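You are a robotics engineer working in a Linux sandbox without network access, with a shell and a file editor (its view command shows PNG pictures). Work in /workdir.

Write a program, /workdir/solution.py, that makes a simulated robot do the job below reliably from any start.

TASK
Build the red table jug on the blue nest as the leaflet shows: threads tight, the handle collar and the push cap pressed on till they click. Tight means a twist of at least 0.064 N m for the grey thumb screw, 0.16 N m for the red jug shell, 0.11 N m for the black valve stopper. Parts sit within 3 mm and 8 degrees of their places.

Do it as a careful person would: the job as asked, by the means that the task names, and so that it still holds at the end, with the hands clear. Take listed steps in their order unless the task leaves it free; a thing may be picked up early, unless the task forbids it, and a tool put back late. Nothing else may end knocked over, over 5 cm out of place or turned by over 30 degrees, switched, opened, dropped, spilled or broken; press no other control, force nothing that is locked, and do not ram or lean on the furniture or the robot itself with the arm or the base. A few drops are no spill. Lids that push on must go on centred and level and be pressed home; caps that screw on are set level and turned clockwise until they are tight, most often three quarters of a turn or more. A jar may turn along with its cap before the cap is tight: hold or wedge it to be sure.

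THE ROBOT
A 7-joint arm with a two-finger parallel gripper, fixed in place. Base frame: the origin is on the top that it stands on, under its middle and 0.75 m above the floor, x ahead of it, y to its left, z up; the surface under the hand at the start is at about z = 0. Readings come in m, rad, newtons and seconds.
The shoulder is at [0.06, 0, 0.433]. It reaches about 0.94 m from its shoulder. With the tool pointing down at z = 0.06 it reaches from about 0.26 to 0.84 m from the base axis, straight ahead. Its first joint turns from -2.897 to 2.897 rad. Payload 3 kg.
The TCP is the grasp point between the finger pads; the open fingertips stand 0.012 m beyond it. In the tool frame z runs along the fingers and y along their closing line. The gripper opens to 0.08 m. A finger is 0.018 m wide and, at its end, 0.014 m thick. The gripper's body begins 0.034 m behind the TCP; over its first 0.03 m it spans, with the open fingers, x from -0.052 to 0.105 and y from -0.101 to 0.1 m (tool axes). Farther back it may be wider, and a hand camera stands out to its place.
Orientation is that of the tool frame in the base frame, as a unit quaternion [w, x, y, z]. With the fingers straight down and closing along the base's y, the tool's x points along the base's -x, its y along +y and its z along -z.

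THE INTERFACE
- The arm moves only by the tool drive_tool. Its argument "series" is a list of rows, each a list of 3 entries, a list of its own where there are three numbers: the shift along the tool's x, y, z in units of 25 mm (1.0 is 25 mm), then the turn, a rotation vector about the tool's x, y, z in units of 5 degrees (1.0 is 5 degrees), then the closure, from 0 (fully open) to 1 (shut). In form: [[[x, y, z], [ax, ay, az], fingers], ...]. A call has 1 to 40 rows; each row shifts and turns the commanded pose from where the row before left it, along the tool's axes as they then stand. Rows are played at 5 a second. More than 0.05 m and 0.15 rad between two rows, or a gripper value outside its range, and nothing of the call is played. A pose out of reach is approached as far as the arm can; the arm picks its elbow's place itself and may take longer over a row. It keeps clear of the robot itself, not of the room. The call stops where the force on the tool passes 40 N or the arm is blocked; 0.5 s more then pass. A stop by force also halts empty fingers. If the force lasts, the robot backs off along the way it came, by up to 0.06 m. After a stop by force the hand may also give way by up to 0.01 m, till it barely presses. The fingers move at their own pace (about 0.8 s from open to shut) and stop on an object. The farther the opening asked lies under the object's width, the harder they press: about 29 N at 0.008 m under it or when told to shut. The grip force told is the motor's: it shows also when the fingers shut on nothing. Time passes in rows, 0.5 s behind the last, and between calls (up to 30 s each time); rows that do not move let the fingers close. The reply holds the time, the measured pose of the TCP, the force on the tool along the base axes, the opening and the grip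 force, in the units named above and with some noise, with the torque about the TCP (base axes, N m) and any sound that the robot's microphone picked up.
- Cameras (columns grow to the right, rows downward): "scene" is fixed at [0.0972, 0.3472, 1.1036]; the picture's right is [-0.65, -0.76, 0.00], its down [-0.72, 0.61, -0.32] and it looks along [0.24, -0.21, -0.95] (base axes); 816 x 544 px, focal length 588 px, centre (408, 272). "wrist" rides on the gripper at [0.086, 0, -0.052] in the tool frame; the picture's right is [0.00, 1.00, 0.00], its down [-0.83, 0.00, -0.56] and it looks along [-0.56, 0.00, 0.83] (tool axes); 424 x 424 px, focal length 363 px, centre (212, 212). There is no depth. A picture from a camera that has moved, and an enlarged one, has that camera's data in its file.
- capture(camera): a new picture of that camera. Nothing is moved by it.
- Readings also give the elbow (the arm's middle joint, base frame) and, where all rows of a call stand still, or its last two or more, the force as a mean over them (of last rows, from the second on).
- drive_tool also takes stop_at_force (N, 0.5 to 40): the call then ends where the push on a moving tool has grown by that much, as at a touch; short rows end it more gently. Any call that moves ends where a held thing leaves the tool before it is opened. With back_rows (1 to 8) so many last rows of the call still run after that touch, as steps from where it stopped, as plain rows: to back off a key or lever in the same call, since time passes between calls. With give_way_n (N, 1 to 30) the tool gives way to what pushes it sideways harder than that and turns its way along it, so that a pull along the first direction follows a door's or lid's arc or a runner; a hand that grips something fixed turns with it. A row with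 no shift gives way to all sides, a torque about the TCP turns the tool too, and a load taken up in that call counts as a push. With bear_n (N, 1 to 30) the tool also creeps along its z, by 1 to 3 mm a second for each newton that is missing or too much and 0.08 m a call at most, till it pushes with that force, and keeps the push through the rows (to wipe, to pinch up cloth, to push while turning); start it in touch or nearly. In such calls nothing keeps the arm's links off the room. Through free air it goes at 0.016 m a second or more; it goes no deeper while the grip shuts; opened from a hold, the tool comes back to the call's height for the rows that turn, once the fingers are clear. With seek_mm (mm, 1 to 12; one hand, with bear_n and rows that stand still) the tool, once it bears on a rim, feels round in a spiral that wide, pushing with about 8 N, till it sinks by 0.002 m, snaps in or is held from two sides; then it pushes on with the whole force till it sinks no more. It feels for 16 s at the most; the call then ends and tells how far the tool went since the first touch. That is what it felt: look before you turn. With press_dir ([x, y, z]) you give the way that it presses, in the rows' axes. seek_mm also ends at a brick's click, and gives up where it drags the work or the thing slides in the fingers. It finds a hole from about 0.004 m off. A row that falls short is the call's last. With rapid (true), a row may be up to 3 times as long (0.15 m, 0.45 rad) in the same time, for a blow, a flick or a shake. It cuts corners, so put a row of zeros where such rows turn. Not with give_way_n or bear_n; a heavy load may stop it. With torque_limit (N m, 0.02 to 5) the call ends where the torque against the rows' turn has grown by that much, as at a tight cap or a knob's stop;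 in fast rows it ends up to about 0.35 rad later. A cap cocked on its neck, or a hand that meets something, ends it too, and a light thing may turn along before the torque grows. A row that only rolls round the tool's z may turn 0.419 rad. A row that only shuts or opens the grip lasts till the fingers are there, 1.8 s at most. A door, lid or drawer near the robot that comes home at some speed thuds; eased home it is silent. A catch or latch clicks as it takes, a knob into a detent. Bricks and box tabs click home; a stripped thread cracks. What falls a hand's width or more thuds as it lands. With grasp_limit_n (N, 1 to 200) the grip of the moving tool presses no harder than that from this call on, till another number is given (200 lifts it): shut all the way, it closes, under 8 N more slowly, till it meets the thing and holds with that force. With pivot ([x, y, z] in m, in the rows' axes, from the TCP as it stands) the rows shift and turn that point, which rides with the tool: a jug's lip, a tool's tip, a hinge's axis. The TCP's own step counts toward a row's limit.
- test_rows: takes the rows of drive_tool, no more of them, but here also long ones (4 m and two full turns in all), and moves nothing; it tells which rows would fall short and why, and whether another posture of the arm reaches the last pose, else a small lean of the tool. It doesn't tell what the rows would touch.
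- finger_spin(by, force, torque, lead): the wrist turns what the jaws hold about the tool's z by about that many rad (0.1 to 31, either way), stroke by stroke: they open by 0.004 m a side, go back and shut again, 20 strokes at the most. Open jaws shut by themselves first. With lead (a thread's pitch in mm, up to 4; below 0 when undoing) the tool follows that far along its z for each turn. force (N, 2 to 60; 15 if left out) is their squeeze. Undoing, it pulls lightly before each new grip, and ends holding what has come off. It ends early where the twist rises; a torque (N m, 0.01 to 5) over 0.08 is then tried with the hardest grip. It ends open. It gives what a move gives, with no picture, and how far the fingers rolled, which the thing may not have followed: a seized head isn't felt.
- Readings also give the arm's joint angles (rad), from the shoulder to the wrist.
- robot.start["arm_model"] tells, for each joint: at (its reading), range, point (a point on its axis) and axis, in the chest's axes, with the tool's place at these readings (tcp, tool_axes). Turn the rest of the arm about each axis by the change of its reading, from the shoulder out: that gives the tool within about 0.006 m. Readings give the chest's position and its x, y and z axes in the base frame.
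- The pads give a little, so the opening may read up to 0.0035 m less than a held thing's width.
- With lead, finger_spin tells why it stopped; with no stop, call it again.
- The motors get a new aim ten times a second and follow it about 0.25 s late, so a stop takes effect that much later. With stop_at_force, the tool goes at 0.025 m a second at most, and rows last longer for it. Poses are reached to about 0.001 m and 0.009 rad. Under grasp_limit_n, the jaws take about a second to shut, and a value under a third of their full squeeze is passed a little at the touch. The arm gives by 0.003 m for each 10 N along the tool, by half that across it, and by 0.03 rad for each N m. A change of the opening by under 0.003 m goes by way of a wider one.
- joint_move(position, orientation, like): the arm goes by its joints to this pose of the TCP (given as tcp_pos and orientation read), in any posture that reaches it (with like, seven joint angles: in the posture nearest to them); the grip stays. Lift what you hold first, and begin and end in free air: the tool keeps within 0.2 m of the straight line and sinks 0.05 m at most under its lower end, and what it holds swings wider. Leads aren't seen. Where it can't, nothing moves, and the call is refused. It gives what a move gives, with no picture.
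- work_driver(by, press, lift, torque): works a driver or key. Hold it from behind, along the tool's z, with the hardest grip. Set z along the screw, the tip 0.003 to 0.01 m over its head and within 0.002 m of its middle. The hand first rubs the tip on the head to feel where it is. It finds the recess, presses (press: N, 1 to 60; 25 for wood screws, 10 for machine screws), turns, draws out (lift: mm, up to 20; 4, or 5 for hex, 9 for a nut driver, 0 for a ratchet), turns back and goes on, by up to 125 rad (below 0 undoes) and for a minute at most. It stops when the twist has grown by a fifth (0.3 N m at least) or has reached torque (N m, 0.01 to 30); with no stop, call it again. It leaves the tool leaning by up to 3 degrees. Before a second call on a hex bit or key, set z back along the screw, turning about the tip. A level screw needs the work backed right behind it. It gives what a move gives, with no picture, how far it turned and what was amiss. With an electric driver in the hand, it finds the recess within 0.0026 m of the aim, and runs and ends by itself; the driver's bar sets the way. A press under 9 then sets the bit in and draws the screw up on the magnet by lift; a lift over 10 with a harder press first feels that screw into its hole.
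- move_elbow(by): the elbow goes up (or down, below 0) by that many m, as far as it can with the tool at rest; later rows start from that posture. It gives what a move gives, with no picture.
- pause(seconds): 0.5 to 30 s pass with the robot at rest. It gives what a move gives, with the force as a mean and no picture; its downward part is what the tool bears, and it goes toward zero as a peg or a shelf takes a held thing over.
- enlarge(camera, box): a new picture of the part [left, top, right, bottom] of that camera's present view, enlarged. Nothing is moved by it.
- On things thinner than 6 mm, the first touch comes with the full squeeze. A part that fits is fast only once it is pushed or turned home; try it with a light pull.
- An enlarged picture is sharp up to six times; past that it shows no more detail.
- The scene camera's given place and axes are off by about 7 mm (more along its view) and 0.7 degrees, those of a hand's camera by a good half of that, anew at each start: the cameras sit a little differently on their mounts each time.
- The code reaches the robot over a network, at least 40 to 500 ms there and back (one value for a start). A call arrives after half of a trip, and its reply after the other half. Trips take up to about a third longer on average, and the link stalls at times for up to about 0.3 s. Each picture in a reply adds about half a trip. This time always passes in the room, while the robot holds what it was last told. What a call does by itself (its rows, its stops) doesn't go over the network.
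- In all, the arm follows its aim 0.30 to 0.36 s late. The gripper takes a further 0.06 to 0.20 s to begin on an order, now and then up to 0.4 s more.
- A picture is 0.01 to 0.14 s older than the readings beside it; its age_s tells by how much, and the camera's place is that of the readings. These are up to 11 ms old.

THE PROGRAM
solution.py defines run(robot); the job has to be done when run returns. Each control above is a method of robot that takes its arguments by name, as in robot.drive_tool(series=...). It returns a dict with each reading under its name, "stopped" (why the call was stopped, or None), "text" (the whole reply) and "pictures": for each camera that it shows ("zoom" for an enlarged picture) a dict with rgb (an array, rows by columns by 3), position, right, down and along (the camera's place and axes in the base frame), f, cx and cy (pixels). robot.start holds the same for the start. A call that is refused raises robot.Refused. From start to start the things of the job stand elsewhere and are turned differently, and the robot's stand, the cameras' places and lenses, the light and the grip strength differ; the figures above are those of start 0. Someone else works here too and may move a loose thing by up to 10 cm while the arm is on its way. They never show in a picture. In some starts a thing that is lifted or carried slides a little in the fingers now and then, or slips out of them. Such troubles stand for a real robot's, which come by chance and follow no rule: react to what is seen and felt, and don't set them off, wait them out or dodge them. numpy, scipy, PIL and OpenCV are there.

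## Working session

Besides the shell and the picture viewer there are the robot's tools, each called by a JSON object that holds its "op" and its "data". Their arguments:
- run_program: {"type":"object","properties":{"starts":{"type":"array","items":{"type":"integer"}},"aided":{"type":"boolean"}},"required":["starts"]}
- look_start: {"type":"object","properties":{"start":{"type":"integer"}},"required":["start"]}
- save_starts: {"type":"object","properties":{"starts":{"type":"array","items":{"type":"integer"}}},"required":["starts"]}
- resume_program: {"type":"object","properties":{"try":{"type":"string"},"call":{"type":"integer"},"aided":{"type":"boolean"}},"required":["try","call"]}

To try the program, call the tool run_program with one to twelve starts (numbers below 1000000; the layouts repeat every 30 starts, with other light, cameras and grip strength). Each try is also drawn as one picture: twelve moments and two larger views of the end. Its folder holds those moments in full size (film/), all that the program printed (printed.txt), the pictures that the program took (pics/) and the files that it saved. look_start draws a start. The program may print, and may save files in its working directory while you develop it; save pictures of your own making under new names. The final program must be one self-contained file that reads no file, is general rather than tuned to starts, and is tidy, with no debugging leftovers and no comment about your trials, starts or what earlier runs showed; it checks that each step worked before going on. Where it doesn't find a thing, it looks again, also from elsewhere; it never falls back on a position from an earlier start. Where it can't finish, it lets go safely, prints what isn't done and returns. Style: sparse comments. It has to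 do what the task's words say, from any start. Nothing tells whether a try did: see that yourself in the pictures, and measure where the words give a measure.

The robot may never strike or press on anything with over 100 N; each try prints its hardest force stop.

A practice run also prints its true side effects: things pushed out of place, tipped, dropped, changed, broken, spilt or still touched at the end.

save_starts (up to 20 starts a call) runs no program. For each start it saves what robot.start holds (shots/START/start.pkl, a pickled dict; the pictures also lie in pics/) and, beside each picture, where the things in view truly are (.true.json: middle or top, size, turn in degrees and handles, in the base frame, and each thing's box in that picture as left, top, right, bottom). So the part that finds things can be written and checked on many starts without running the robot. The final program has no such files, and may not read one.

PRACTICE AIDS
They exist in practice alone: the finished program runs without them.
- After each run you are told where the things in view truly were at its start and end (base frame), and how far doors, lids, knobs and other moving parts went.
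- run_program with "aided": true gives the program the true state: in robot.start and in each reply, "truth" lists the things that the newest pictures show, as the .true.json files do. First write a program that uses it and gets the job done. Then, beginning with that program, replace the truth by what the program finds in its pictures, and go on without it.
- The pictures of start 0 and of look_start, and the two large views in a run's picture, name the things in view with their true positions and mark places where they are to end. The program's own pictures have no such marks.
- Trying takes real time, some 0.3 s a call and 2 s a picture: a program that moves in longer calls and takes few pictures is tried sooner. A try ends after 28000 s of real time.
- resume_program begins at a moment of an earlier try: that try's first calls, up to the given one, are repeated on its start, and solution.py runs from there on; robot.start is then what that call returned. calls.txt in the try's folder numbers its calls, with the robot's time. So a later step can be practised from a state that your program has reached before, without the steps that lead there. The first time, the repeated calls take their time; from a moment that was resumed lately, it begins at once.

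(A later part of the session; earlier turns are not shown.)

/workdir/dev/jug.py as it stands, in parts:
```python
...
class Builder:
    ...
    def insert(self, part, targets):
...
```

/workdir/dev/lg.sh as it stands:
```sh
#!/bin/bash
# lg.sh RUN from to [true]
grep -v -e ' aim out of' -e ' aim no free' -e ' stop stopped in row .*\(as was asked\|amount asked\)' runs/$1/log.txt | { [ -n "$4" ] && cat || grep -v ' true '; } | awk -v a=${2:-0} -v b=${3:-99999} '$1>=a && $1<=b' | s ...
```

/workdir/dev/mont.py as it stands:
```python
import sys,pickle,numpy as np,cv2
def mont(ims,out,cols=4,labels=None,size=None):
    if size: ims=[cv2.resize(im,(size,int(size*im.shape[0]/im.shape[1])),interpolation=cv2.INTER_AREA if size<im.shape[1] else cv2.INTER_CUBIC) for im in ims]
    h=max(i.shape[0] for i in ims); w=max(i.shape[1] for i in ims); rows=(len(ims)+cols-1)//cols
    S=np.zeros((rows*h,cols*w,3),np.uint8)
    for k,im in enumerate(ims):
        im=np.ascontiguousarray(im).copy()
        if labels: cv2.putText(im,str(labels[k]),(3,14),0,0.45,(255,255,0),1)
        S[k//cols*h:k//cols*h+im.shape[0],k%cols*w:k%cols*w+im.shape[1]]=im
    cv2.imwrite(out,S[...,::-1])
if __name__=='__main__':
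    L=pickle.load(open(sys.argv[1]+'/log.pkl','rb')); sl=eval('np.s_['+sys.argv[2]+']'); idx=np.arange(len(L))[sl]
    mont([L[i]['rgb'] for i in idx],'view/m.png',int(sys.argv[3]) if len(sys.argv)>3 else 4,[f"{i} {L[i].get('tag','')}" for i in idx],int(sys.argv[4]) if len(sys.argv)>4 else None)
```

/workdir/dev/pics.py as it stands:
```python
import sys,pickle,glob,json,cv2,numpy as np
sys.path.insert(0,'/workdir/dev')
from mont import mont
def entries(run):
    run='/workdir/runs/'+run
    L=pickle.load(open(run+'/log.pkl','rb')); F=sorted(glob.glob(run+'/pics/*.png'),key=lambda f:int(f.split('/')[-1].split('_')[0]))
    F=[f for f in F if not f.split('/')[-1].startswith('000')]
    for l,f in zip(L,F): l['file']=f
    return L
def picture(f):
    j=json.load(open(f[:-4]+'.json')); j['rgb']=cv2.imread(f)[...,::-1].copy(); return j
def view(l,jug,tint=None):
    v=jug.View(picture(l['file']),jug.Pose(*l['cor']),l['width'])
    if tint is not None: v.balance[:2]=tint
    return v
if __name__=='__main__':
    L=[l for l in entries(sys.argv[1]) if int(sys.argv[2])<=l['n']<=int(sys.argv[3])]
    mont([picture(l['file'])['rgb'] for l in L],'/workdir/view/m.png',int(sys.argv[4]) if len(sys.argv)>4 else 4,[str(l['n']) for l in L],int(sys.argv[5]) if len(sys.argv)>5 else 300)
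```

View /workdir/runs/031_start177/film.png

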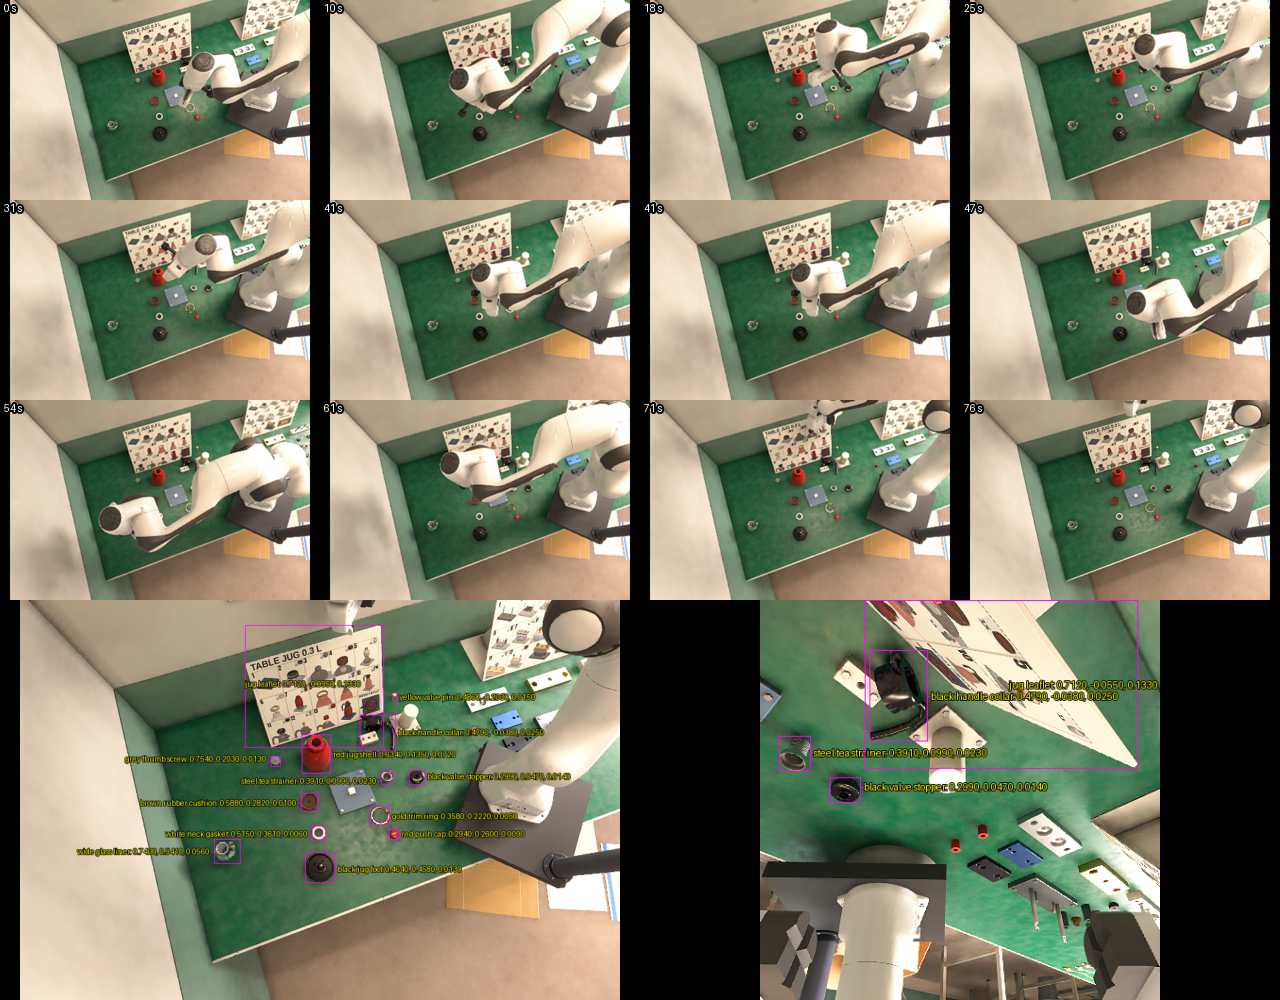

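```bash
cd /workdir; grep -n -e '=====' -e TROUBLE -e HEARD -e ' move ' -e 'SLID' -e 'make room' runs/031_start151/log.txt | cut -d: -f2- | sed -e 's/  */ /g' | cut -c1-190; cat dev/rv.py
```

```text
148 #84 ===== jug foot
168 #93 move jug foot insert slant 0.00 0.00 spot [ 0. 0. 18.] 6.00 0.00
214 #130 ===== thumb screw
214 #130 move thumb screw insert slant 0.00 0.00 spot [ 0. 0. 17.] 6.00 0.00
379 #240 ===== cushion
379 #240 move cushion insert slant 0.00 0.00 spot [ 0. 0. 12.] 6.00 0.00
406 #260 SLID cushion [-0.33 0.14 3.14] 0.07
429 #278 ===== glass liner
429 #278 move glass liner insert slant 0.00 0.00 spot [ 0. 0. 104.] 6.00 0.00
460 #296 TROUBLE Trouble stopped on the way: the held thing left the tool; the commanded pose is now the measured one
500 #324 move glass liner insert slant 0.00 0.00 spot [ 0. 0. 104.] 6.00 0.00
558 #361 ===== neck gasket
558 #361 move neck gasket insert slant 0.00 0.00 spot [0. 0. 6.] 6.00 0.00
602 #394 ===== jug shell
602 #394 move jug shell insert slant 0.20 0.20 spot [ 0. 0. 134.] 6.00 0.00
787 #518 ===== trim ring
787 #518 move trim ring insert slant 0.39 0.39 spot [0. 0. 6.6] 6.00 0.00
840 #553 ===== tea strainer
840 #553 move tea strainer insert slant 0.00 0.00 spot [ 0. 0. 41.] 6.00 0.00
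885 #583 ===== handle collar
885 #583 move handle collar rest_on_neck slant 0.05 1.57 spot [0. 0. 9.] 6.00 0.00
905 #587 TROUBLE Gone the handle collar has moved
960 #615 move handle collar rest_on_neck slant 0.05 1.57 spot [0. 0. 9.] 6.00 0.00
996 #631 HEARD thud
996 #631 TROUBLE Trouble stopped on the way: stopped in row 6: the held thing left the tool; the commanded pose is now the measured one
1042 #659 move handle collar rest_on_neck slant 1.00 0.59 spot [ 0. 0. 23.] 6.00 0.00
1056 #661 TROUBLE Trouble stopped on the way: the force on the tool passed its limit at 40 N (the readings are from after the stop); the commanded pose is now the measured one
1060 #664 move handle collar rest_on_neck slant 0.12 1.57 spot [0. 0. 9.] 6.00 0.00
1090 #680 TROUBLE NoWay no room to set the handle collar down
1126 #705 move handle collar rest_on_neck slant 0.06 1.57 spot [0. 0. 9.] 6.00 0.00
1169 #725 SLID handle collar [-1.59 0.32 -1.59] 8.46
1344 #869 SLID handle collar [-1.03 0.36 -1.41] -1.75
1390 #907 SLID handle collar [-1.53 0.43 1.65] 5.18
1437 #943 TROUBLE Trouble the handle collar doesn't go in
1720 #1176 TROUBLE again the handle collar doesn't go in
1748 #1194 move handle collar insert slant 0.14 0.00 spot [ 0. 0. 23.] 6.00 0.00
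1785 #1213 SLID handle collar [-0.69 -0.19 -0.98] -4.19
1820 #1238 HEARD snap
1833 #1248 ===== valve stopper
1833 #1248 move valve stopper insert slant 0.39 0.39 spot [ 0. 0. 18.] 6.00 0.00
2002 #1369 ===== valve pin
2002 #1369 move valve pin insert slant 0.39 0.39 spot [ 0. 0. 26.5] 6.00 0.00
2293 #1603 TROUBLE Trouble the valve pin doesn't go in
 if r['time']>s.limit or sum('SLID' not in e and 'HEARD' not in e for e in s.events)>s.most: raise RuntimeError('dev limit')
"""Rebuilds the survey's views of a run."""
import sys,pickle,glob,json; sys.path.insert(0,'/workdir/dev')
import numpy as np, cv2, jug
from jug import *
from pics import entries
np.set_printoptions(precision=2,suppress=True,linewidth=200)
LAY=pickle.load(open('/workdir/dev/layouts.pkl','rb'))
def picture(f):
    j=json.load(open(f[:-4]+'.json')); j['rgb']=cv2.imread(f)[...,::-1].copy(); return j
def load(run):
    L=entries(run); run='/workdir/runs/'+run; f=glob.glob(run+'/dump_room*')[0]; D=pickle.load(open(f,'rb')); last=int(f.split('_')[-1][:-4])
    cor=Pose(*[l for l in L if l['n']<=last][-1]['cor']); V=[]
    for l in L:
        if l['n']>last or l['cam']!='wrist' or l['kind']!='capture': continue
        v=View(picture(l['file']),cor,l['width']); v.balance[:2]=D['tint']; v.n=l['n']; V.append(v)
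    return V,D,LAY[int(run.split('start')[1])%30]
def room(D,skip=()):
    r=Room(); T={t.name:t for t in [*STEPS,POST]}; S=dict(stand=STAND,pole=POLE,column=COLUMN,nest=NEST,leaflet=LEAFLET); r.things={}
    for k,(sh,p) in D['things'].items():
        if k.startswith('T:'):
            if T[k[2:]] not in skip: r.things[T[k[2:]]]=T[k[2:]].shape,p
        elif k not in skip: r.things[k]=sh or S[k],p
    return r
def survey(V,D,skip=()):
    s=Survey.__new__(Survey); s.room=room(D,skip); s.views=V; s.nest,s.low,s.high=D['nest'],D['low'],D['high']; return s
RUNS=sorted(f.split('/')[-2] for f in glob.glob('/workdir/runs/*/dump_room*'))
```

View /workdir/runs/031_start151/film.png

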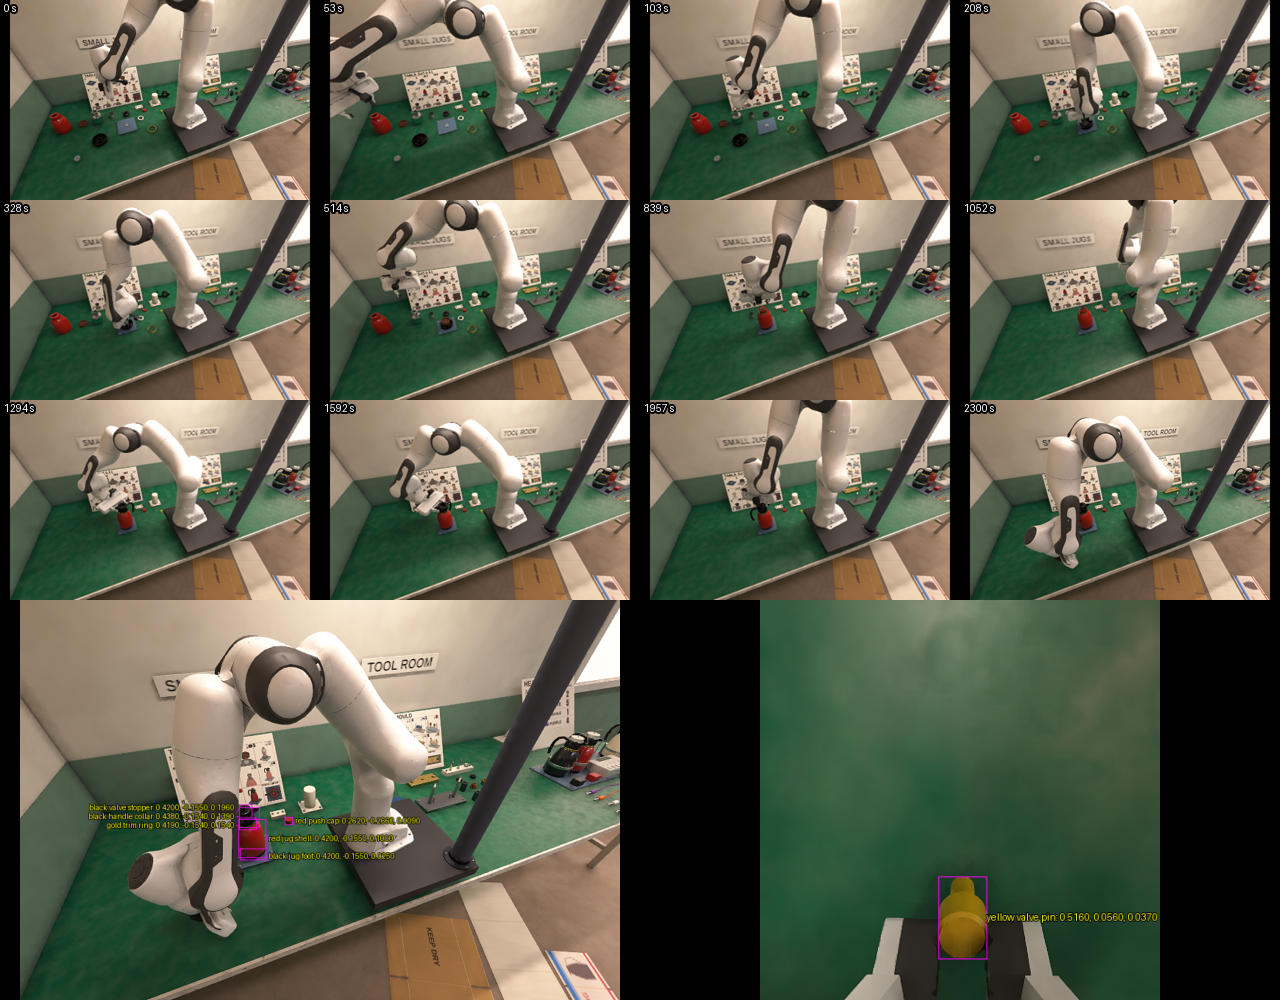

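```bash
cd /workdir; W=170 dev/lg.sh 031_start151 2002 2120 true | head -70
```

```text
2002 #1369 true [420. -155. 196.] 43.00 0 [182. 210.] tcp [426.3 -161.6 282.5]
2002 #1369 inspect valve stopper [421.12 -155.06 182.28] top [421.19 -155.17 210.88] 0.25 -150.30 [0.72]
2002 #1369 ===== valve pin
2002 #1369 move valve pin insert slant 0.39 0.39 spot [0. 0. 26.5] 6.00 0.00
2012 #1373 true [141. -193. 15.] 16.00 0 [0. 30.] tcp [151.4 -218.1 79.1]
2012 #1373 sight valve pin [0.47 -0.98 0. ] [141.98 -193.61 0. ] 0.84 0.00
2014 #1375 true [141. -193. 15.] 16.00 0 [0. 30.] tcp [146.4 -208.7 52.8]
2014 #1375 sight valve pin [0.4 -1. -0. ] [141.9 -193.63 -0. ] 0.69 0.00
2021 #1382 true [141. -193. 15.] 16.00 2 [0. 30.] tcp [144.4 -200.2 32.8]
2021 #1382 grip valve pin [0.21 -0.19 -0.02] -0.00 0.57 0.56 12.80 at [142.54 -193.4 -0. ]
2023 #1384 true [141. -192. 37.] 16.00 2 [22. 52.] tcp [144.3 -199.2 54.7]
2023 #1384 held valve pin [0.09 0.35 -0.26] 0.69 0.82 0.78 12.80 at [142.49 -192.06 22.02]
2030 #1388 true [420. -154. 243.] 73.00 0 [228. 258.] tcp [428.6 -155.8 260.5]
2030 #1388 held valve pin [-0.86 0.41 0.79] -0.31 0.57 0.58 13.00 at [421.58 -154.87 227.8 ]
2039 #1394 bear 4 [430.23 -156.77 236.5 ] [-1.45 0.13 3.48]
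2039 #1394 touch [0. 0. 0.] 16.52 [1.13 -0.13 16.52] [-1.45 0.13 3.48]
2042 #1397 lead [-27.9 90.45 0. ] [-1.13 -0.25 -0.08]
2043 #1399 true [421. -155. 221.] 73.00 0 [206. 236.] tcp [429. -156.2 238.6]
2043 #1399 held valve pin [-1.16 0.41 0.78] 0.12 0.63 0.58 13.00 at [421.92 -155.2 205.92]
2054 #1405 bear 4 [428.93 -157.47 222.9 ] [-0.29 0.55 3.41]
2054 #1405 touch [-0.45 -0.78 0. ] 2.85 [0.09 -0.92 2.85] [-0.29 0.55 3.41]
2057 #1408 lead [7.02 8.47 -0. ] [-0.58 0.75 4.29]
2066 #1415 bear 4 [427.53 -157.27 223.1 ] [1.6 0.55 3.59]
2066 #1415 touch [-1.55 -1.89 0. ] 3.10 [-1.51 -0.78 3.1 ] [1.6 0.55 3.59]
2069 #1418 lead [10.97 0.44 -0. ] [1.43 0.62 4.2 ]
2078 #1425 bear 4 [427.03 -156.87 223.2 ] [1.45 0.34 3.43]
2078 #1425 touch [-2.68 -1.22 0. ] 3.18 [-1.94 -0.38 3.18] [1.45 0.34 3.43]
2081 #1428 lead [10.53 -1.21 0. ] [1.68 0.06 4.45]
2087 #1432 bear 4 [425.73 -156.37 223.4 ] [1.48 0.11 3.28]
2087 #1432 touch [-4. -0.59 0. ] 3.35 [-3.12 0.11 3.35] [1.48 0.11 3.28]
2088 #1434 true [416. -155. 206.] 73.00 1 [191. 222.] tcp [423.6 -156.2 224.2]
2088 #1434 held valve pin [-1.55 0.38 0.94] -2.40 0.64 0.61 13.00 at [416.71 -155.36 191.46]
2094 #1438 bear 4 [429.23 -156.97 222.6 ] [-0.38 0.5 3.99]
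2094 #1438 touch [-0.9 0. 0. ] 2.63 [0.06 -0.39 2.63] [-0.38 0.5 3.99]
2100 #1443 bear 4 [429.13 -156.47 222.8 ] [-1.05 0.12 3.66]
2100 #1443 touch [-0.45 0.78 0. ] 2.76 [0.22 0.02 2.76] [-1.05 0.12 3.66]
2109 #1450 bear 4 [430.13 -156.57 222.6 ] [-1.04 0.4 3.88]
2109 #1450 touch [0.45 0.78 0. ] 2.65 [0.89 -0. 2.65] [-1.04 0.4 3.88]
2118 #1457 bear 4 [430.23 -156.57 222.6 ] [-1.26 0.42 3.25]
2118 #1457 touch [0.9 -0. 0. ] 2.60 [1.18 -0.09 2.6 ] [-1.26 0.42 3.25]
```

```bash
cd /workdir; W=170 dev/lg.sh 031_start151 885 1260 true | grep -v -e ' bear ' | head -130
```

```text
885 #583 true [419. -155. 158.] 34.00 0 [135. 180.] tcp [428.1 -152.5 252. ]
885 #583 inspect tea strainer [420.61 -154.89 135.51] top [420.44 -155.04 181.01] 0.28 179.59 [0.77]
885 #583 ===== handle collar
885 #583 move handle collar rest_on_neck slant 0.05 1.57 spot [0. 0. 9.] 6.00 0.00
905 #587 true [5. -363. 24.] 128.00 90 [-24. 72.] tcp [30.2 -389.7 88.5]
905 #587 sight handle collar [-0.66 3.22 -0.28] [29.75 -400.86 29.63] 0.12 0.00
905 #587 TROUBLE Gone the handle collar has moved
928 #603 hunt handle collar 1.33 [-15.41 -379.39 0. ]
960 #615 accept handle collar 1.29 [-19.35 -360.75 29.49] [0.3 -0.95 -0.01]
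960 #615 move handle collar rest_on_neck slant 0.05 1.57 spot [0. 0. 9.] 6.00 0.00
981 #619 true [5. -363. 24.] 128.00 90 [-24. 72.] tcp [-29.5 -364. 88.4]
981 #619 sight handle collar [0.78 0.23 -0.41] [-18.57 -360.52 29.08] 0.59 0.00
983 #621 true [5. -363. 24.] 128.00 90 [-24. 72.] tcp [-28.6 -364. 60. ]
983 #621 sight handle collar [0.71 0.15 0.05] [-18.64 -360.6 29.54] 0.53 0.00
991 #628 true [4. -362. 24.] 128.00 90 [-25. 73.] tcp [-27.7 -364.2 38.6]
991 #628 grip handle collar [-0.47 -0.11 0. ] -0.00 0.50 0.55 57.50 at [-19.52 -359.48 29.48]
993 #630 true [4. -360. 46.] 128.00 91 [-3. 95.] tcp [-28.4 -363. 60.6]
993 #630 held handle collar [-0.16 -0.02 -0.15] -0.02 0.77 0.77 57.50 at [-19.85 -357.98 51.48]
996 #631 stop stopped in row 6: the held thing left the tool [0.30 0.80 -0.10]
996 #631 HEARD thud
996 #631 TROUBLE Trouble stopped on the way: stopped in row 6: the held thing left the tool
1016 #647 hunt handle collar 1.32 [-7.88 -366.06 0. ]
1042 #659 accept handle collar 1.22 [-11.76 -348.03 29.6 ] [0.4 -0.92 0.01]
1042 #659 move handle collar rest_on_neck slant 1.00 0.59 spot [0. 0. 23.] 6.00 0.00
1056 #661 stop the force on the tool passed its limit at 40 N (the readings are from after the stop); the commanded pose is n [0.10 1.10 0.70]
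1056 #661 TROUBLE Trouble stopped on the way: the force on the tool passed its limit at 40 N (the readings are from after the stop)
1060 #664 move handle collar rest_on_neck slant 0.12 1.57 spot [0. 0. 9.] 6.00 0.00
1078 #669 true [13. -349. 24.] 129.00 90 [-24. 72.] tcp [-24.4 -344.6 88.8]
1078 #669 sight handle collar [-0.98 -0.6 -0.61] [-12.75 -348.63 28.99] 0.54 0.00
1080 #671 true [13. -349. 24.] 129.00 90 [-24. 72.] tcp [-22.9 -351.2 58.6]
1080 #671 sight handle collar [-1.07 -0.38 -0.37] [-12.83 -348.42 29.23] 0.54 0.00
1088 #678 true [12. -349. 24.] 129.00 90 [-25. 73.] tcp [-21.3 -352.3 37.5]
1088 #678 grip handle collar [-0.24 0.08 0. ] 0.00 0.59 0.60 58.00 at [-12.91 -348.32 29.21]
1090 #680 true [13. -349. 46.] 129.00 90 [-2. 95.] tcp [-21.1 -352.1 59.8]
1090 #680 held handle collar [-0.27 0.33 0.42] 0.17 0.74 0.73 58.00 at [-12.9 -348.25 51.51]
1090 #680 TROUBLE NoWay no room to set the handle collar down
1098 #685 true [-80. -400. 46.] -135.00 90 [1. 92.] tcp [-73.5 -433.9 59.1]
1098 #685 held handle collar [-0.47 0.46 0.15] 0.05 0.64 0.63 58.00 at [-77.32 -427.19 50.82]
1115 #697 true [-84. -404. 24.] -134.00 90 [-24. 72.] tcp [-76.1 -460.3 231.5]
1119 #699 true [-84. -404. 24.] -134.00 90 [-24. 72.] tcp [-70.8 -419.7 235.1]
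1122 #702 true [-84. -404. 24.] -134.00 90 [-24. 72.] tcp [-57.2 -340.3 219.5]
1126 #705 true [-84. -404. 24.] -134.00 90 [-24. 72.] tcp [-50.7 -421. 235.6]
1126 #705 accept handle collar 1.26 [-81.26 -429.44 28.75] [0.28 -0.96 -0.01]
1126 #705 move handle collar rest_on_neck slant 0.06 1.57 spot [0. 0. 9.] 6.00 0.00
1142 #709 true [-84. -404. 24.] -134.00 90 [-24. 72.] tcp [-78.5 -438. 87.8]
1142 #709 sight handle collar [-1.03 0.77 0.3 ] [-82.29 -428.67 29.06] 0.57 0.00
1144 #711 true [-84. -404. 24.] -134.00 90 [-24. 72.] tcp [-77.5 -436.3 59.8]
1144 #711 sight handle collar [-1.01 0.8 0.38] [-82.27 -428.64 29.13] 0.52 0.00
1152 #718 true [-83. -403. 24.] -135.00 90 [-24. 72.] tcp [-76.2 -435. 37.3]
1152 #718 grip handle collar [0.2 -0.07 0. ] -0.00 0.52 0.54 58.10 at [-81.92 -428.29 29.16]
1154 #720 true [-83. -404. 45.] -135.00 90 [-3. 94.] tcp [-76.5 -435. 58.6]
1154 #720 held handle collar [0.02 0.26 0.02] 0.02 0.81 0.81 58.10 at [-82.08 -428.43 50.46]
1169 #725 true [398. -155. 173.] 22.00 1 [116. 229.] tcp [422.6 -159.2 206.3]
1169 #725 held handle collar [-1.59 0.32 -1.59] 8.46 0.45 0.30 57.10 at [418.66 -153.13 196.74]
1169 #725 SLID handle collar [-1.59 0.32 -1.59] 8.46
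1179 #729 touch [0. 0. 0.] 15.00 [1.02 -0.23 15. ] [-1.23 -1.37 1.63]
1182 #732 lead [9.7 -34.43 0. ] [-0.82 -1.32 1.61]
1183 #734 true [402. -160. 151.] 23.00 8 [89. 213.] tcp [423.2 -159.2 187. ]
1183 #734 held handle collar [0.02 0.33 -0.37] 4.59 0.46 0.46 57.10 at [420.48 -154.73 174.9 ]
1192 #740 touch [0.4 -0.77 0. ] 14.24 [0.89 -1.63 14.24] [-0.19 -0.32 1.99]
1195 #743 lead [-24.32 -49.26 0. ] [-0.05 -0.12 0.22]
1203 #750 touch [0.87 0.25 0. ] 16.04 [0.67 1.24 16.04] [-0.23 0.17 2.42]
1206 #753 lead [-17.04 -21.38 0. ] [-0.97 0.02 3.45]
1215 #760 touch [-0.42 0.47 0. ] 14.85 [-0.15 -0.15 14.85] [-0.86 -0.52 1.82]
1219 #763 lead [0.97 -19.46 0. ] [-0.45 -1.05 2.78]
1227 #770 touch [0.23 -1.04 0. ] 14.64 [0.06 -0.36 14.64] [-0.5 -0.02 2.43]
1228 #772 true [402. -160. 151.] 23.00 8 [89. 213.] tcp [423.1 -159.9 186.9]
1228 #772 held handle collar [0.03 0.24 0.21] -0.21 0.45 0.45 57.10 at [420.35 -155.37 174.84]
1236 #778 touch [0.65 -0.63 0. ] 14.63 [0.58 -1.07 14.63] [-0.59 -0.25 2.62]
1242 #783 touch [-0.22 -0.87 0. ] 14.60 [0.2 -0.83 14.6 ] [0.79 0.14 1.81]
1251 #790 touch [-0.87 -0.25 0. ] 14.99 [-0.79 -0.36 14.99] [0.05 0.19 2.42]
1257 #794 touch [-0.65 0.63 0. ] 15.02 [-1.09 0.62 15.02] [-0.31 0. 2.64]
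1260 #797 lead [8.03 -7.36 0. ] [0.2 -0.2 3.51]
```

```bash
cd /workdir; cat dev/pics.py; python3 - <<'P'
import sys; sys.path.insert(0,'/workdir/dev')
from pics import entries
import cv2, numpy as np
L=entries('031_start151')
ims=[cv2.resize(cv2.imread(l['file']),(424,424)) for l in L if l['n'] in (718,720,725,734,772,869)]
cv2.imwrite('view/m.png',np.vstack([np.hstack(ims[:3]),np.hstack(ims[3:])]))
P
ls runs/031_start151/film; sed -n '658,664p' runs/031_start151/calls.txt
```

```text
import sys,pickle,glob,json,cv2,numpy as np
sys.path.insert(0,'/workdir/dev')
from mont import mont
def entries(run):
    run='/workdir/runs/'+run
    L=pickle.load(open(run+'/log.pkl','rb')); F=sorted(glob.glob(run+'/pics/*.png'),key=lambda f:int(f.split('/')[-1].split('_')[0]))
    F=[f for f in F if not f.split('/')[-1].startswith('000')]
    for l,f in zip(L,F): l['file']=f
    return L
def picture(f):
    j=json.load(open(f[:-4]+'.json')); j['rgb']=cv2.imread(f)[...,::-1].copy(); return j
def view(l,jug,tint=None):
    v=jug.View(picture(l['file']),jug.Pose(*l['cor']),l['width'])
    if tint is not None: v.balance[:2]=tint
    return v
if __name__=='__main__':
    L=[l for l in entries(sys.argv[1]) if int(sys.argv[2])<=l['n']<=int(sys.argv[3])]
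    mont([picture(l['file'])['rgb'] for l in L],'/workdir/view/m.png',int(sys.argv[4]) if len(sys.argv)>4 else 4,[str(l['n']) for l in L],int(sys.argv[5]) if len(sys.argv)>5 else 300)
00_0s.png
01_53s.png
02_103s.png
03_208s.png
04_328s.png
05_514s.png
06_839s.png
07_1052s.png
08_1294s.png
09_1592s.png
10_1957s.png
11_2300s.png
658 1041.6 s drive_tool
659 1041.7 s enlarge
660 1052.0 s drive_tool
661 1055.5 s joint_move
662 1056.6 s pause
663 1058.0 s drive_tool
664 1060.2 s pause
```

View /workdir/view/m.png

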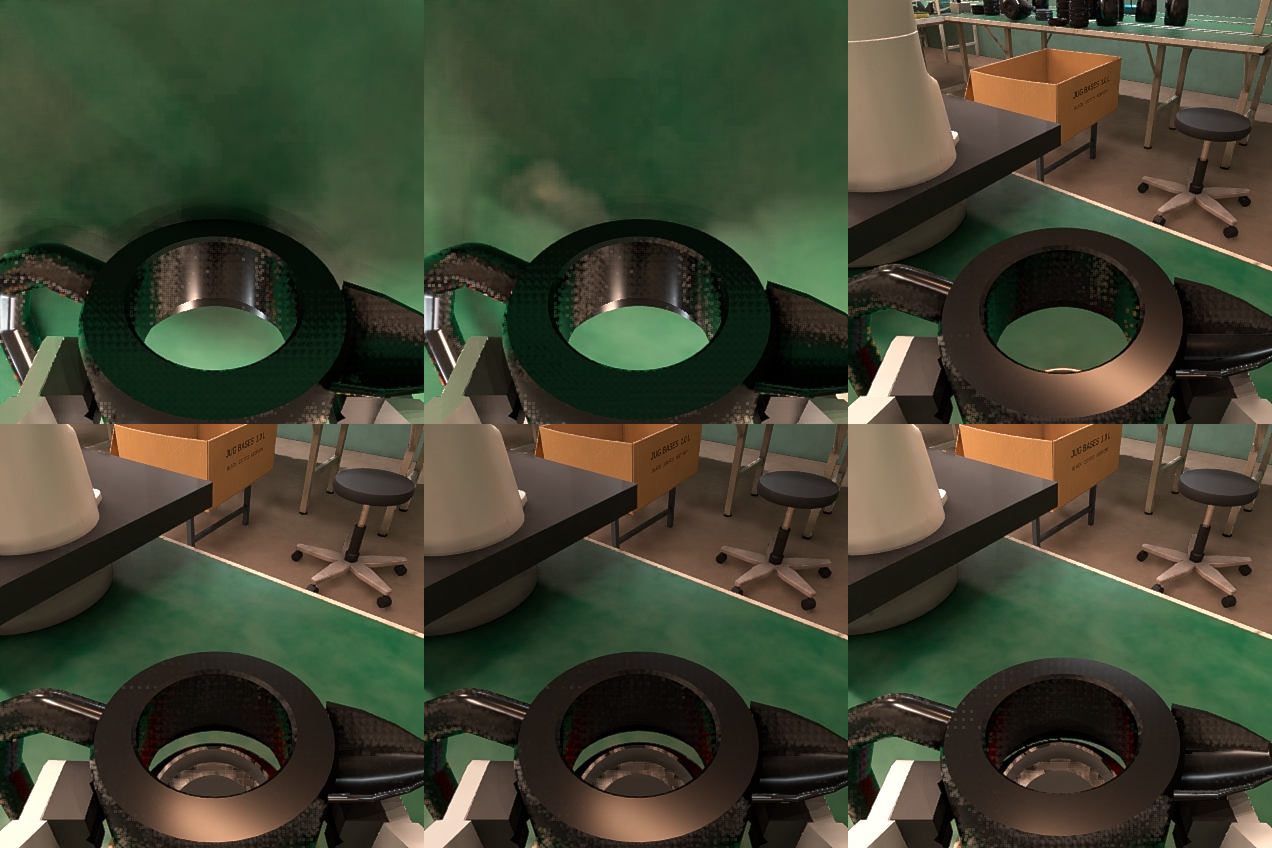

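```bash
cd /workdir; cat src/c_vision.py src/d_parts.py
```

```text
# ---------------------------------------------------------------- pictures

TONES = np.log(np.arange(256, dtype=np.float32) + 20)
FINGERTIP = np.array([(x, y, z) for x in (-11, 11) for y, z in ((-0.5, 13), (16, 13), (34, -25), (-0.5, -25))]) * MM


def ramp(value, low, high):
    return np.clip((value - low) / (high - low), 0, 1)


def band(value, a, b, c, d):
    return ramp(value, a, b) * ramp(value, d, c)


def neutral(red, blue):
    return band(red, 0.3, 0.43, 0.7, 0.82) * band(blue - 0.2 * red, 0.0, 0.06, 0.22, 0.29)


COLOURS = {
    "mat": lambda red, blue, light: band(blue - 0.2 * red, -0.1, -0.06, 0.035, 0.06) * ramp(red, 0.5, 0.4) * ramp(light, -1, -0.7),
    "blue": lambda red, blue, light: band(blue - red, -0.24, -0.15, 0.25, 0.45) * ramp(blue, 0.2, 0.3),
    "black": lambda red, blue, light: np.maximum(ramp(light, -0.45, -0.8) * ramp(red, 0.85, 0.7) * ramp(blue, -0.1, 0),
                                                 neutral(red, blue) * ramp(light, 0.5, -0.5)),
    "grey": lambda red, blue, light: neutral(red, blue) * band(light, -0.6, -0.2, 0.6, 1.2),
    "white": lambda red, blue, light: neutral(red, blue) * ramp(light, -0.3, 0.4),
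    "steel": lambda red, blue, light: neutral(red, blue) * ramp(light, -1, -0.5),
    "brown": lambda red, blue, light: band(red, 0.6, 0.75, 1.05, 1.25) * band(blue, -0.15, -0.05, 0.14, 0.24),
    "red": lambda red, blue, light: ramp(red + 0.5 * np.maximum(light, 0), 0.85, 1.15) * ramp(blue, -0.2, -0.05),
    "yellow": lambda red, blue, light: ramp(blue - 0.2 * red, -0.08, -0.22),
}


def chroma(tones):
    return np.stack([tones[..., 0] - tones[..., 1], tones[..., 2] - tones[..., 1], tones[..., 1]])


def sample(image, pixels):
    pixels = pixels.astype(np.float32)
    return cv2.remap(image, pixels[..., 0], pixels[..., 1], cv2.INTER_LINEAR, borderMode=cv2.BORDER_REPLICATE)


class View:
    def __init__(self, picture, correction=Pose(), opening=None):
        axes = np.stack([picture["right"], picture["down"], picture["along"]], 1)
        self.given = Pose(picture["position"], Rotation.from_matrix(axes).as_matrix())
        self.camera = self.given @ correction
        self.focal, self.centre = picture["f"], np.array([picture["cx"], picture["cy"]]) - 0.5
        self.rgb = cv2.GaussianBlur(np.asarray(picture["rgb"], np.uint8), (0, 0), 0.7)
        self.size = np.array(self.rgb.shape[1::-1])
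        self.clear = np.pad(np.ones(self.size[::-1] - 6, np.uint8), 3)
        if opening is not None:
            for side in (-1, 1):
                tip = self.project((FINGERTIP + [0, opening / 2, 0]) * [1, side, 1], MOUNT @ correction)
                cv2.fillConvexPoly(self.clear, cv2.convexHull(np.rint(tip).astype(np.int32)), 0)
        tints = chroma(TONES[self.rgb[::4, ::4]])
        mat = (tints[0] < -0.2) & (tints[1] < -0.15)
        self.balance = np.median(tints[:, mat], 1) if mat.mean() > 0.05 else np.float32([-0.42, -0.3, 4.75])

    def tones(self, pixels):
        return TONES[sample(self.rgb, pixels)]

    def colour(self, name, pixels):
        """How well these pixels fit a colour, from 0 to 1. Colours are taken against that of the green mat."""
        return COLOURS[name](*(chroma(self.tones(pixels)) - self.balance[:, None, None])) * self.shows(pixels)

    def plan(self, name, points):
        """The colour's fit at these points, and whether they are in view."""
        pixels = self.project(points)
        return self.colour(name, pixels), self.shows(pixels)

    def project(self, points, camera=None):
        camera = camera or self.camera
        local = (points - camera.p) @ camera.R
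        return self.centre + self.focal * local[..., :2] / np.maximum(local[..., 2:], 1e-3)

    def ground(self, pixels, height=0.0):
        local = (np.asarray(pixels, float) - self.centre) / self.focal
        rays = np.concatenate([local, np.ones_like(local[..., :1])], -1) @ self.camera.R.T
        return self.camera.p + rays * (height - self.camera.p[2]) / np.minimum(rays[..., 2:], -1e-3)

    def shows(self, pixels):
        cells = np.clip(np.rint(pixels), 0, self.size - 1).astype(int)
        return self.clear[cells[..., 1], cells[..., 0]] > 0

    def grain(self, point):
        """The size of a pixel at this point."""
        return np.linalg.norm(point - self.camera.p) / self.focal


class Trace:
    """A shape's edges in one view, and the steps in tone found across each of them."""

    def __init__(self, view, shape, pose, reach, camera=None, screens=()):
        camera = camera or view.camera
        points, tangents = shape.edges(pose.inverse() @ camera.p)
        pixels = view.project(pose @ points, camera)
        along = view.project(pose @ (points + 0.1 * MM * tangents), camera) - pixels
        keep = view.shows(pixels)
        for screen, place in screens:
            keep &= ~screen.hides(place.inverse() @ (pose @ points), place.inverse() @ camera.p)
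        self.view, self.points, self.tangents, self.pixels = view, points[keep], tangents[keep], pixels[keep]
        along = unit(along[keep])
        self.normals = along[:, ::-1] * [1, -1]
        self.grain = np.linalg.norm(pose.p - camera.p) / view.focal
        half = int(reach / self.grain) + 4
        self.offsets = np.arange(-half, half + 0.1, 0.5)
        self.strength = np.zeros((len(self.points), len(self.offsets)))
        self.peaks = np.full(self.strength.shape, np.inf)
        if len(self.points):
            self.scan(along)

    def scan(self, along):
        line = self.pixels[:, None] + self.offsets[:, None] * self.normals[:, None]
        tones = sum(self.view.tones(line + s * along[:, None]) for s in (-1.5, 0, 1.5)) / 3
        slope = np.zeros_like(self.strength)
        slope[:, 2:-2] = np.linalg.norm(tones[:, 4:] - tones[:, :-4], axis=-1)
        left, right = np.roll(slope, 1, 1), np.roll(slope, -1, 1)
        peak = (slope > left) & (slope >= right) & (slope > 0.04) & (left > 0) & (right > 0)
        fine = 0.25 * (right - left) / np.maximum(2 * slope - left - right, 1e-9)
        self.peaks = np.where(peak, self.offsets + fine, np.inf)
        self.strength = np.where(peak, slope ** 2 / (slope ** 2 + 0.12 ** 2), 0)

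    def moved(self, pose, camera=None):
        return ((self.view.project(pose @ self.points, camera) - self.pixels) * self.normals).sum(1)

    def pull(self, moved, width):
        """For each edge point: how far off its likeliest step lies, and how much that counts."""
        misses = self.peaks - moved[:, None]
        weights = self.strength * np.exp(-0.5 * (misses / width) ** 2)
        rows, best = np.arange(len(moved)), weights.argmax(1)
        weight = weights[rows, best]
        return np.where(weight > 0, misses[rows, best], 0), weight

    def support(self, moved, width):
        """How much of a step the edge points land on, for each row of shifts."""
        spread = max(width / self.grain, 0.8)
        near = np.exp(-0.5 * ((self.offsets[:, None] - self.offsets) / spread) ** 2)
        field = np.pad(np.minimum(self.strength @ near, self.strength.max(1, keepdims=True)), ((0, 0), (1, 1)))
        cells = np.clip(np.rint(2 * (moved - self.offsets[0])) + 1, 0, field.shape[1] - 1).astype(int)
        return field[np.arange(len(field)), cells].sum(-1)


def as_seen(view, shape, pose):
    """The shape's edges, moved onto the steps that the view shows beside them; None if it shows too few."""
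    trace = Trace(view, shape, pose, 1.2 * MM)
    miss, weight = trace.pull(np.zeros(len(trace.points)), 0.8 * MM / trace.grain)
    depth = (pose @ trace.points - view.camera.p) @ view.camera.R[:, 2]
    shifts = trace.normals * (miss * depth / view.focal)[:, None] @ view.camera.R[:, :2].T
    keep = weight > 0.3
    return Shape(Marks(((trace.points + shifts @ pose.R)[keep], trace.tangents[keep]))) if keep.sum() > 25 else None


def align(traces, place, values, reach, prior, trials=None):
    """Moves the values till the edges lie on the steps. place(values, view) gives (pose, camera)."""
    values, prior = np.array(values, float), np.array(prior, float)
    nudges = np.diag(prior * 1e-3)
    slopes = [np.stack([t.moved(*place(values + n, t.view)) - t.moved(*place(values, t.view)) for n in nudges], 1) * 1e3
              for t in traces]
    if trials is not None:
        supports = sum(trace.support(trials / prior @ slope.T, 0.5 * MM) for trace, slope in zip(traces, slopes))
        values, reach = values + trials[np.argmax(supports)], 1.6 * MM
    for width in np.geomspace(reach / 2, 0.15 * MM, 10):
        normal, push, weights = np.eye(len(values)), -values / prior, []
        for trace, slope in zip(traces, slopes):
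            spread = max(width / trace.grain, 0.8)
            miss, weight = trace.pull(trace.moved(*place(values, trace.view)), spread)
            normal += slope.T * weight @ slope / (2 * spread) ** 2
            push += slope.T @ (weight * miss) / (2 * spread) ** 2
            weights.append(weight)
        values += prior * np.linalg.solve(normal, push)
    weights = np.concatenate(weights)
    return values, weights.mean() if len(weights) > 20 else 0.0


def fit(views, shape, place, prior, reach=2 * MM, screens=(), rounds=2, trials=None):
    """Fits a shape to the views; returns the values and the share of its edges that were found."""
    values = np.zeros(len(prior))
    for _ in range(rounds):
        traces = [Trace(view, shape, place(values, view)[0], reach, place(values, view)[1], screens) for view in views]
        values, score = align(traces, place, values, reach, prior, trials)
        reach, trials = np.clip(reach / 2.5, 0.8 * MM, 1.6 * MM), None
    return values, score


def refit(views, shape, pose, play, frame=None, screens=()):
    """The pose that fits best within the play: three shifts and three turns, along the frame's axes and about its origin."""
    play = np.maximum(play, 1e-6)
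    frame = frame or Pose(pose @ shape.middle)
    local = frame.inverse() @ pose

    def place(values, view):
        return frame @ Pose(values[:3], turn(values[3:])) @ local, view.camera

    reach = np.linalg.norm(play[:3]) + np.linalg.norm(play[3:]) * shape.span
    trials = None
    if reach > 1.5 * MM:
        trials = np.random.default_rng(0).uniform(-1, 1, (4000, 6)) * play * np.linspace(0, 1, 4000)[:, None] ** 0.3
    values, score = fit(views, shape, place, play, min(reach, 25 * MM), screens, 3, trials)
    return place(values, views[0])[0], score
# ---------------------------------------------------------------- the jug and the bench (mm)

class Thing:
    """mark: the height of a section that shows its colour from all sides."""

    def __init__(self, name, colour, mark, *solids):
        self.name, self.colour, self.mark, self.shape = name, colour, mark * MM, Shape(*solids)


class Part(Thing):
    """seat: the height of its foot in the jug. entry: how far it slides in.
    band: the height and width at which it is pinched, and how far that spot lies beyond the TCP."""

    def __init__(self, name, colour, seat, entry, band, *solids):
        super().__init__(name, colour, band[0], *solids)
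        self.seat, self.entry = seat * MM, entry * MM
        self.spot, self.width, self.depth = np.array(band) * MM
        self.pinches = [(Pose(UP * self.spot), self.width, self.depth, 0.0)]
        self.top = solids[0].top


FOOT = Part("jug foot", "black", 12, 6, (18, 31, 6),
            Lathe((0, 0), (42.5, 0), (44.3, 2.1), (45.5, 10.5), (45.9, 16.6), (43.2, 17.5), (43.2, 24.9), (42, 26.6), (39.9, 26.6),
                  (39.9, 6.7), (38, 4.7), (15.8, 4.7), (15.8, 22.2), (10.7, 22.2), (10.7, 11.3), (0, 11.3), plain=(5, 11, 14)),
            Block((-17.1, -17.1, 0), (17.1, 17.1, 10.3)))
SCREW = Part("thumb screw", "grey", 25.3, 11, (17, 31, 8),
             Lathe((0, 0), (9.1, 0), (9.1, 9.4), (16.1, 9.4), (15.8, 19.2), (15.1, 20.5), (5, 20.5), (5, 23.8), (4, 25.3), (0, 25.3),
                   plain=(4,)))
CUSHION = Part("cushion", "brown", 45.5, 5, (12, 57, 5),
               Lathe((5.4, 0.8), (27.3, 0), (28.6, 1.6), (28.6, 19.1), (26.1, 19.1), (26.1, 7), (5.4, 7), plain=(5,)))
LINER = Part("glass liner", "steel", 51.8, 14, (104, 37, 3),
             Lathe((0, 0), (25, 0), (27.3, 10.5), (34.8, 33.3), (35.1, 50), (34.6, 70), (28.5, 83.2), (18.6, 92), (18.5, 112.2),
                   (14.5, 112.2), (14.5, 80), (0, 80), plain=(10,)))
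GASKET = Part("neck gasket", "white", 156.2, 8.5, (6, 44, 8.5),
              Lathe((18.7, 1), (22.1, 0), (22.1, 10), (21, 11.2), (14.4, 11.2), (14.4, 8.2), (18.7, 8.2)))
SHELL = Part("jug shell", "red", 28, 138, (134, 51, 3),
             Lathe((44.5, 0), (46.4, 0.6), (48.7, 24), (48.6, 50.5), (45.5, 80.7), (40, 103.8), (31.1, 121.6), (25.6, 121.6),
                   (25.6, 142.6), (14.5, 142.6), (14.5, 138), (23, 138), (23, 119), (38, 100), (44.5, 50), plain=(10,)))
RING = Part("trim ring", "yellow", 149.3, 21, (4.5, 59, 9), Lathe((26.3, 0), (29.5, 0), (29.5, 9.2), (26.3, 9.2)))
STRAINER = Part("tea strainer", "steel", 135.2, 36, (41, 36.4, 8),
                Lathe((0, 0), (12.8, 0), (13.1, 35.8), (18, 35.8), (18.1, 45.5), (16.9, 45.5), (16.9, 37.5), (12.5, 37.5),
                      (12.2, 2.2), (0, 2.2)))
HANDLE = Rod((-28, 0, 22.7, 5.7), (-45, 0, 29.5, 5.7), (-67, 0, 19, 5.7), (-76, 0, -6.4, 5.7), (-76, 0, -42, 5.7),
             (-71, 0, -68.5, 5.7))
SPOUT = (Rod((29, 7, 30, 5.5), (49.4, 2.5, 34.8, 1.7)), Rod((29, -7, 30, 5.5), (49.4, -2.5, 34.8, 1.7)),
         Rod((29, 0, 26.5, 5.5), (47, 0, 32.5, 1.7)))
COLLAR = Part("handle collar", "black", 158, 22, (23, 59, 3),
              Lathe((27, 0), (29.5, 0), (29.5, 34.8), (18.8, 34.8), (18.8, 14.6), (27, 14.6), plain=(5,)), HANDLE, *SPOUT)
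SNAGS = Shape(HANDLE, *SPOUT)
STOPPER = Part("valve stopper", "black", 182.4, 10, (18, 48.4, 7),
               Lathe((4.6, 0), (16.8, 0.4), (16.8, 11.3), (24.4, 11.3), (24.1, 22.5), (10, 22.8), (9.7, 28.6), (7.7, 28.6),
                     (7.4, 22.4), (4.6, 22.4)))
PIN = Part("valve pin", "yellow", 187.3, 24, (26.5, 14, 8),
           Lathe((0, 0), (3, 0), (3.9, 1.3), (3.9, 18.5), (7, 18.5), (7, 29.6), (6.1, 30.6), (0, 30.6)))
CAP = Part("push cap", "red", 205.7, 12, (11, 28.8, 6),
           Lathe((0, 0), (13.2, 0), (14.5, 0.8), (14.5, 15.1), (13.1, 17.2), (0, 17.8), plain=(3,)))

# Each part in the leaflet's order, with the part that it is centred on.
STEPS = {FOOT: None, SCREW: FOOT, CUSHION: SCREW, LINER: CUSHION, GASKET: LINER, SHELL: FOOT, RING: SHELL,
         STRAINER: SHELL, COLLAR: SHELL, STOPPER: COLLAR, PIN: STOPPER, CAP: PIN}
# How far above its seat a part rests before it is screwed down or clicked on.
PROUD = {SCREW: 3.8 * MM, SHELL: 4.7 * MM, STOPPER: 2.8 * MM, COLLAR: 2 * MM, CAP: 5 * MM}
# The twist asked for, the twist aimed at (N m), the pitch and the thread's length in radians.
THREADS = {SCREW: (0.064, 0.13, 1.5 * MM, 12.4), SHELL: (0.16, 0.25, 3 * MM, 9.2), STOPPER: (0.11, 0.16, 2.5 * MM, 5.8)}
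CLICKS = (COLLAR, CAP)
# Parts that go into an opening; the others go over something.
PLUGS = (SCREW, LINER, STRAINER, STOPPER, PIN)
# Parts that slide on the mat without tipping over.
SQUAT = (CUSHION, GASKET, RING, STOPPER, CAP)

RING.pinches += [(Pose(UP * height * MM), RING.width, RING.depth, 0.2) for height in (5.6, 6.6)]
COLLAR.pinches += [(Pose(UP * height * MM), COLLAR.width, 0, 0.1) for height in (5, 9, 12)]
COLLAR.pinches += [(Pose((a + b) / 2, turn([0, np.arctan2(*(a - b)[::2]), 0])), 11.4 * MM, 3 * MM, 0.9)
                   for a, b in zip(HANDLE.knots[1:], HANDLE.knots[2:])]

BOLTS = np.array([(x, y, 16.1) for x in (-53, 53) for y in (-53, 53)]) * MM
NEST = Shape(Block((-65, -65, 0), (65, 65, 11.8), 2), Block((-11, -11, 0), (11, 11, 17.8)),
             Marks(*[circle(4.85 * MM, z, 18, (x, y)) for x, y, z in BOLTS]))
POST = Thing("post", "white", 8, Lathe((0, 0), (25, 0), (25, 96), (0, 96)), Block((-42, -42, 0), (42, 42, 8)))
LEAFLET = Shape(Wedge(*[(x, y, z) for x in (-213, 213) for y, z in ((-4, 0), (148, 270), (196, 270), (196, 0))]))
# The leaflet's front edge, its sides and the frame printed along them.
SHEET = Shape(Marks(segment(*np.array([(-210, 0, 0), (210, 0, 0)]) * MM),
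                    *[segment(*np.array([(x, 0, 0), (x, 152, 263)]) * MM) for x in (-212, -201, 201, 212)]))
STAND = Shape(Block((-190, -130, 0), (145, 220, 100)))
POLE = Shape(Rod((-150, 170, 0, 35), (-150, 170, 1500, 35)))
COLUMN = Shape(Rod((50, 0, 100, 100), (60, 0, 430, 90)))
```

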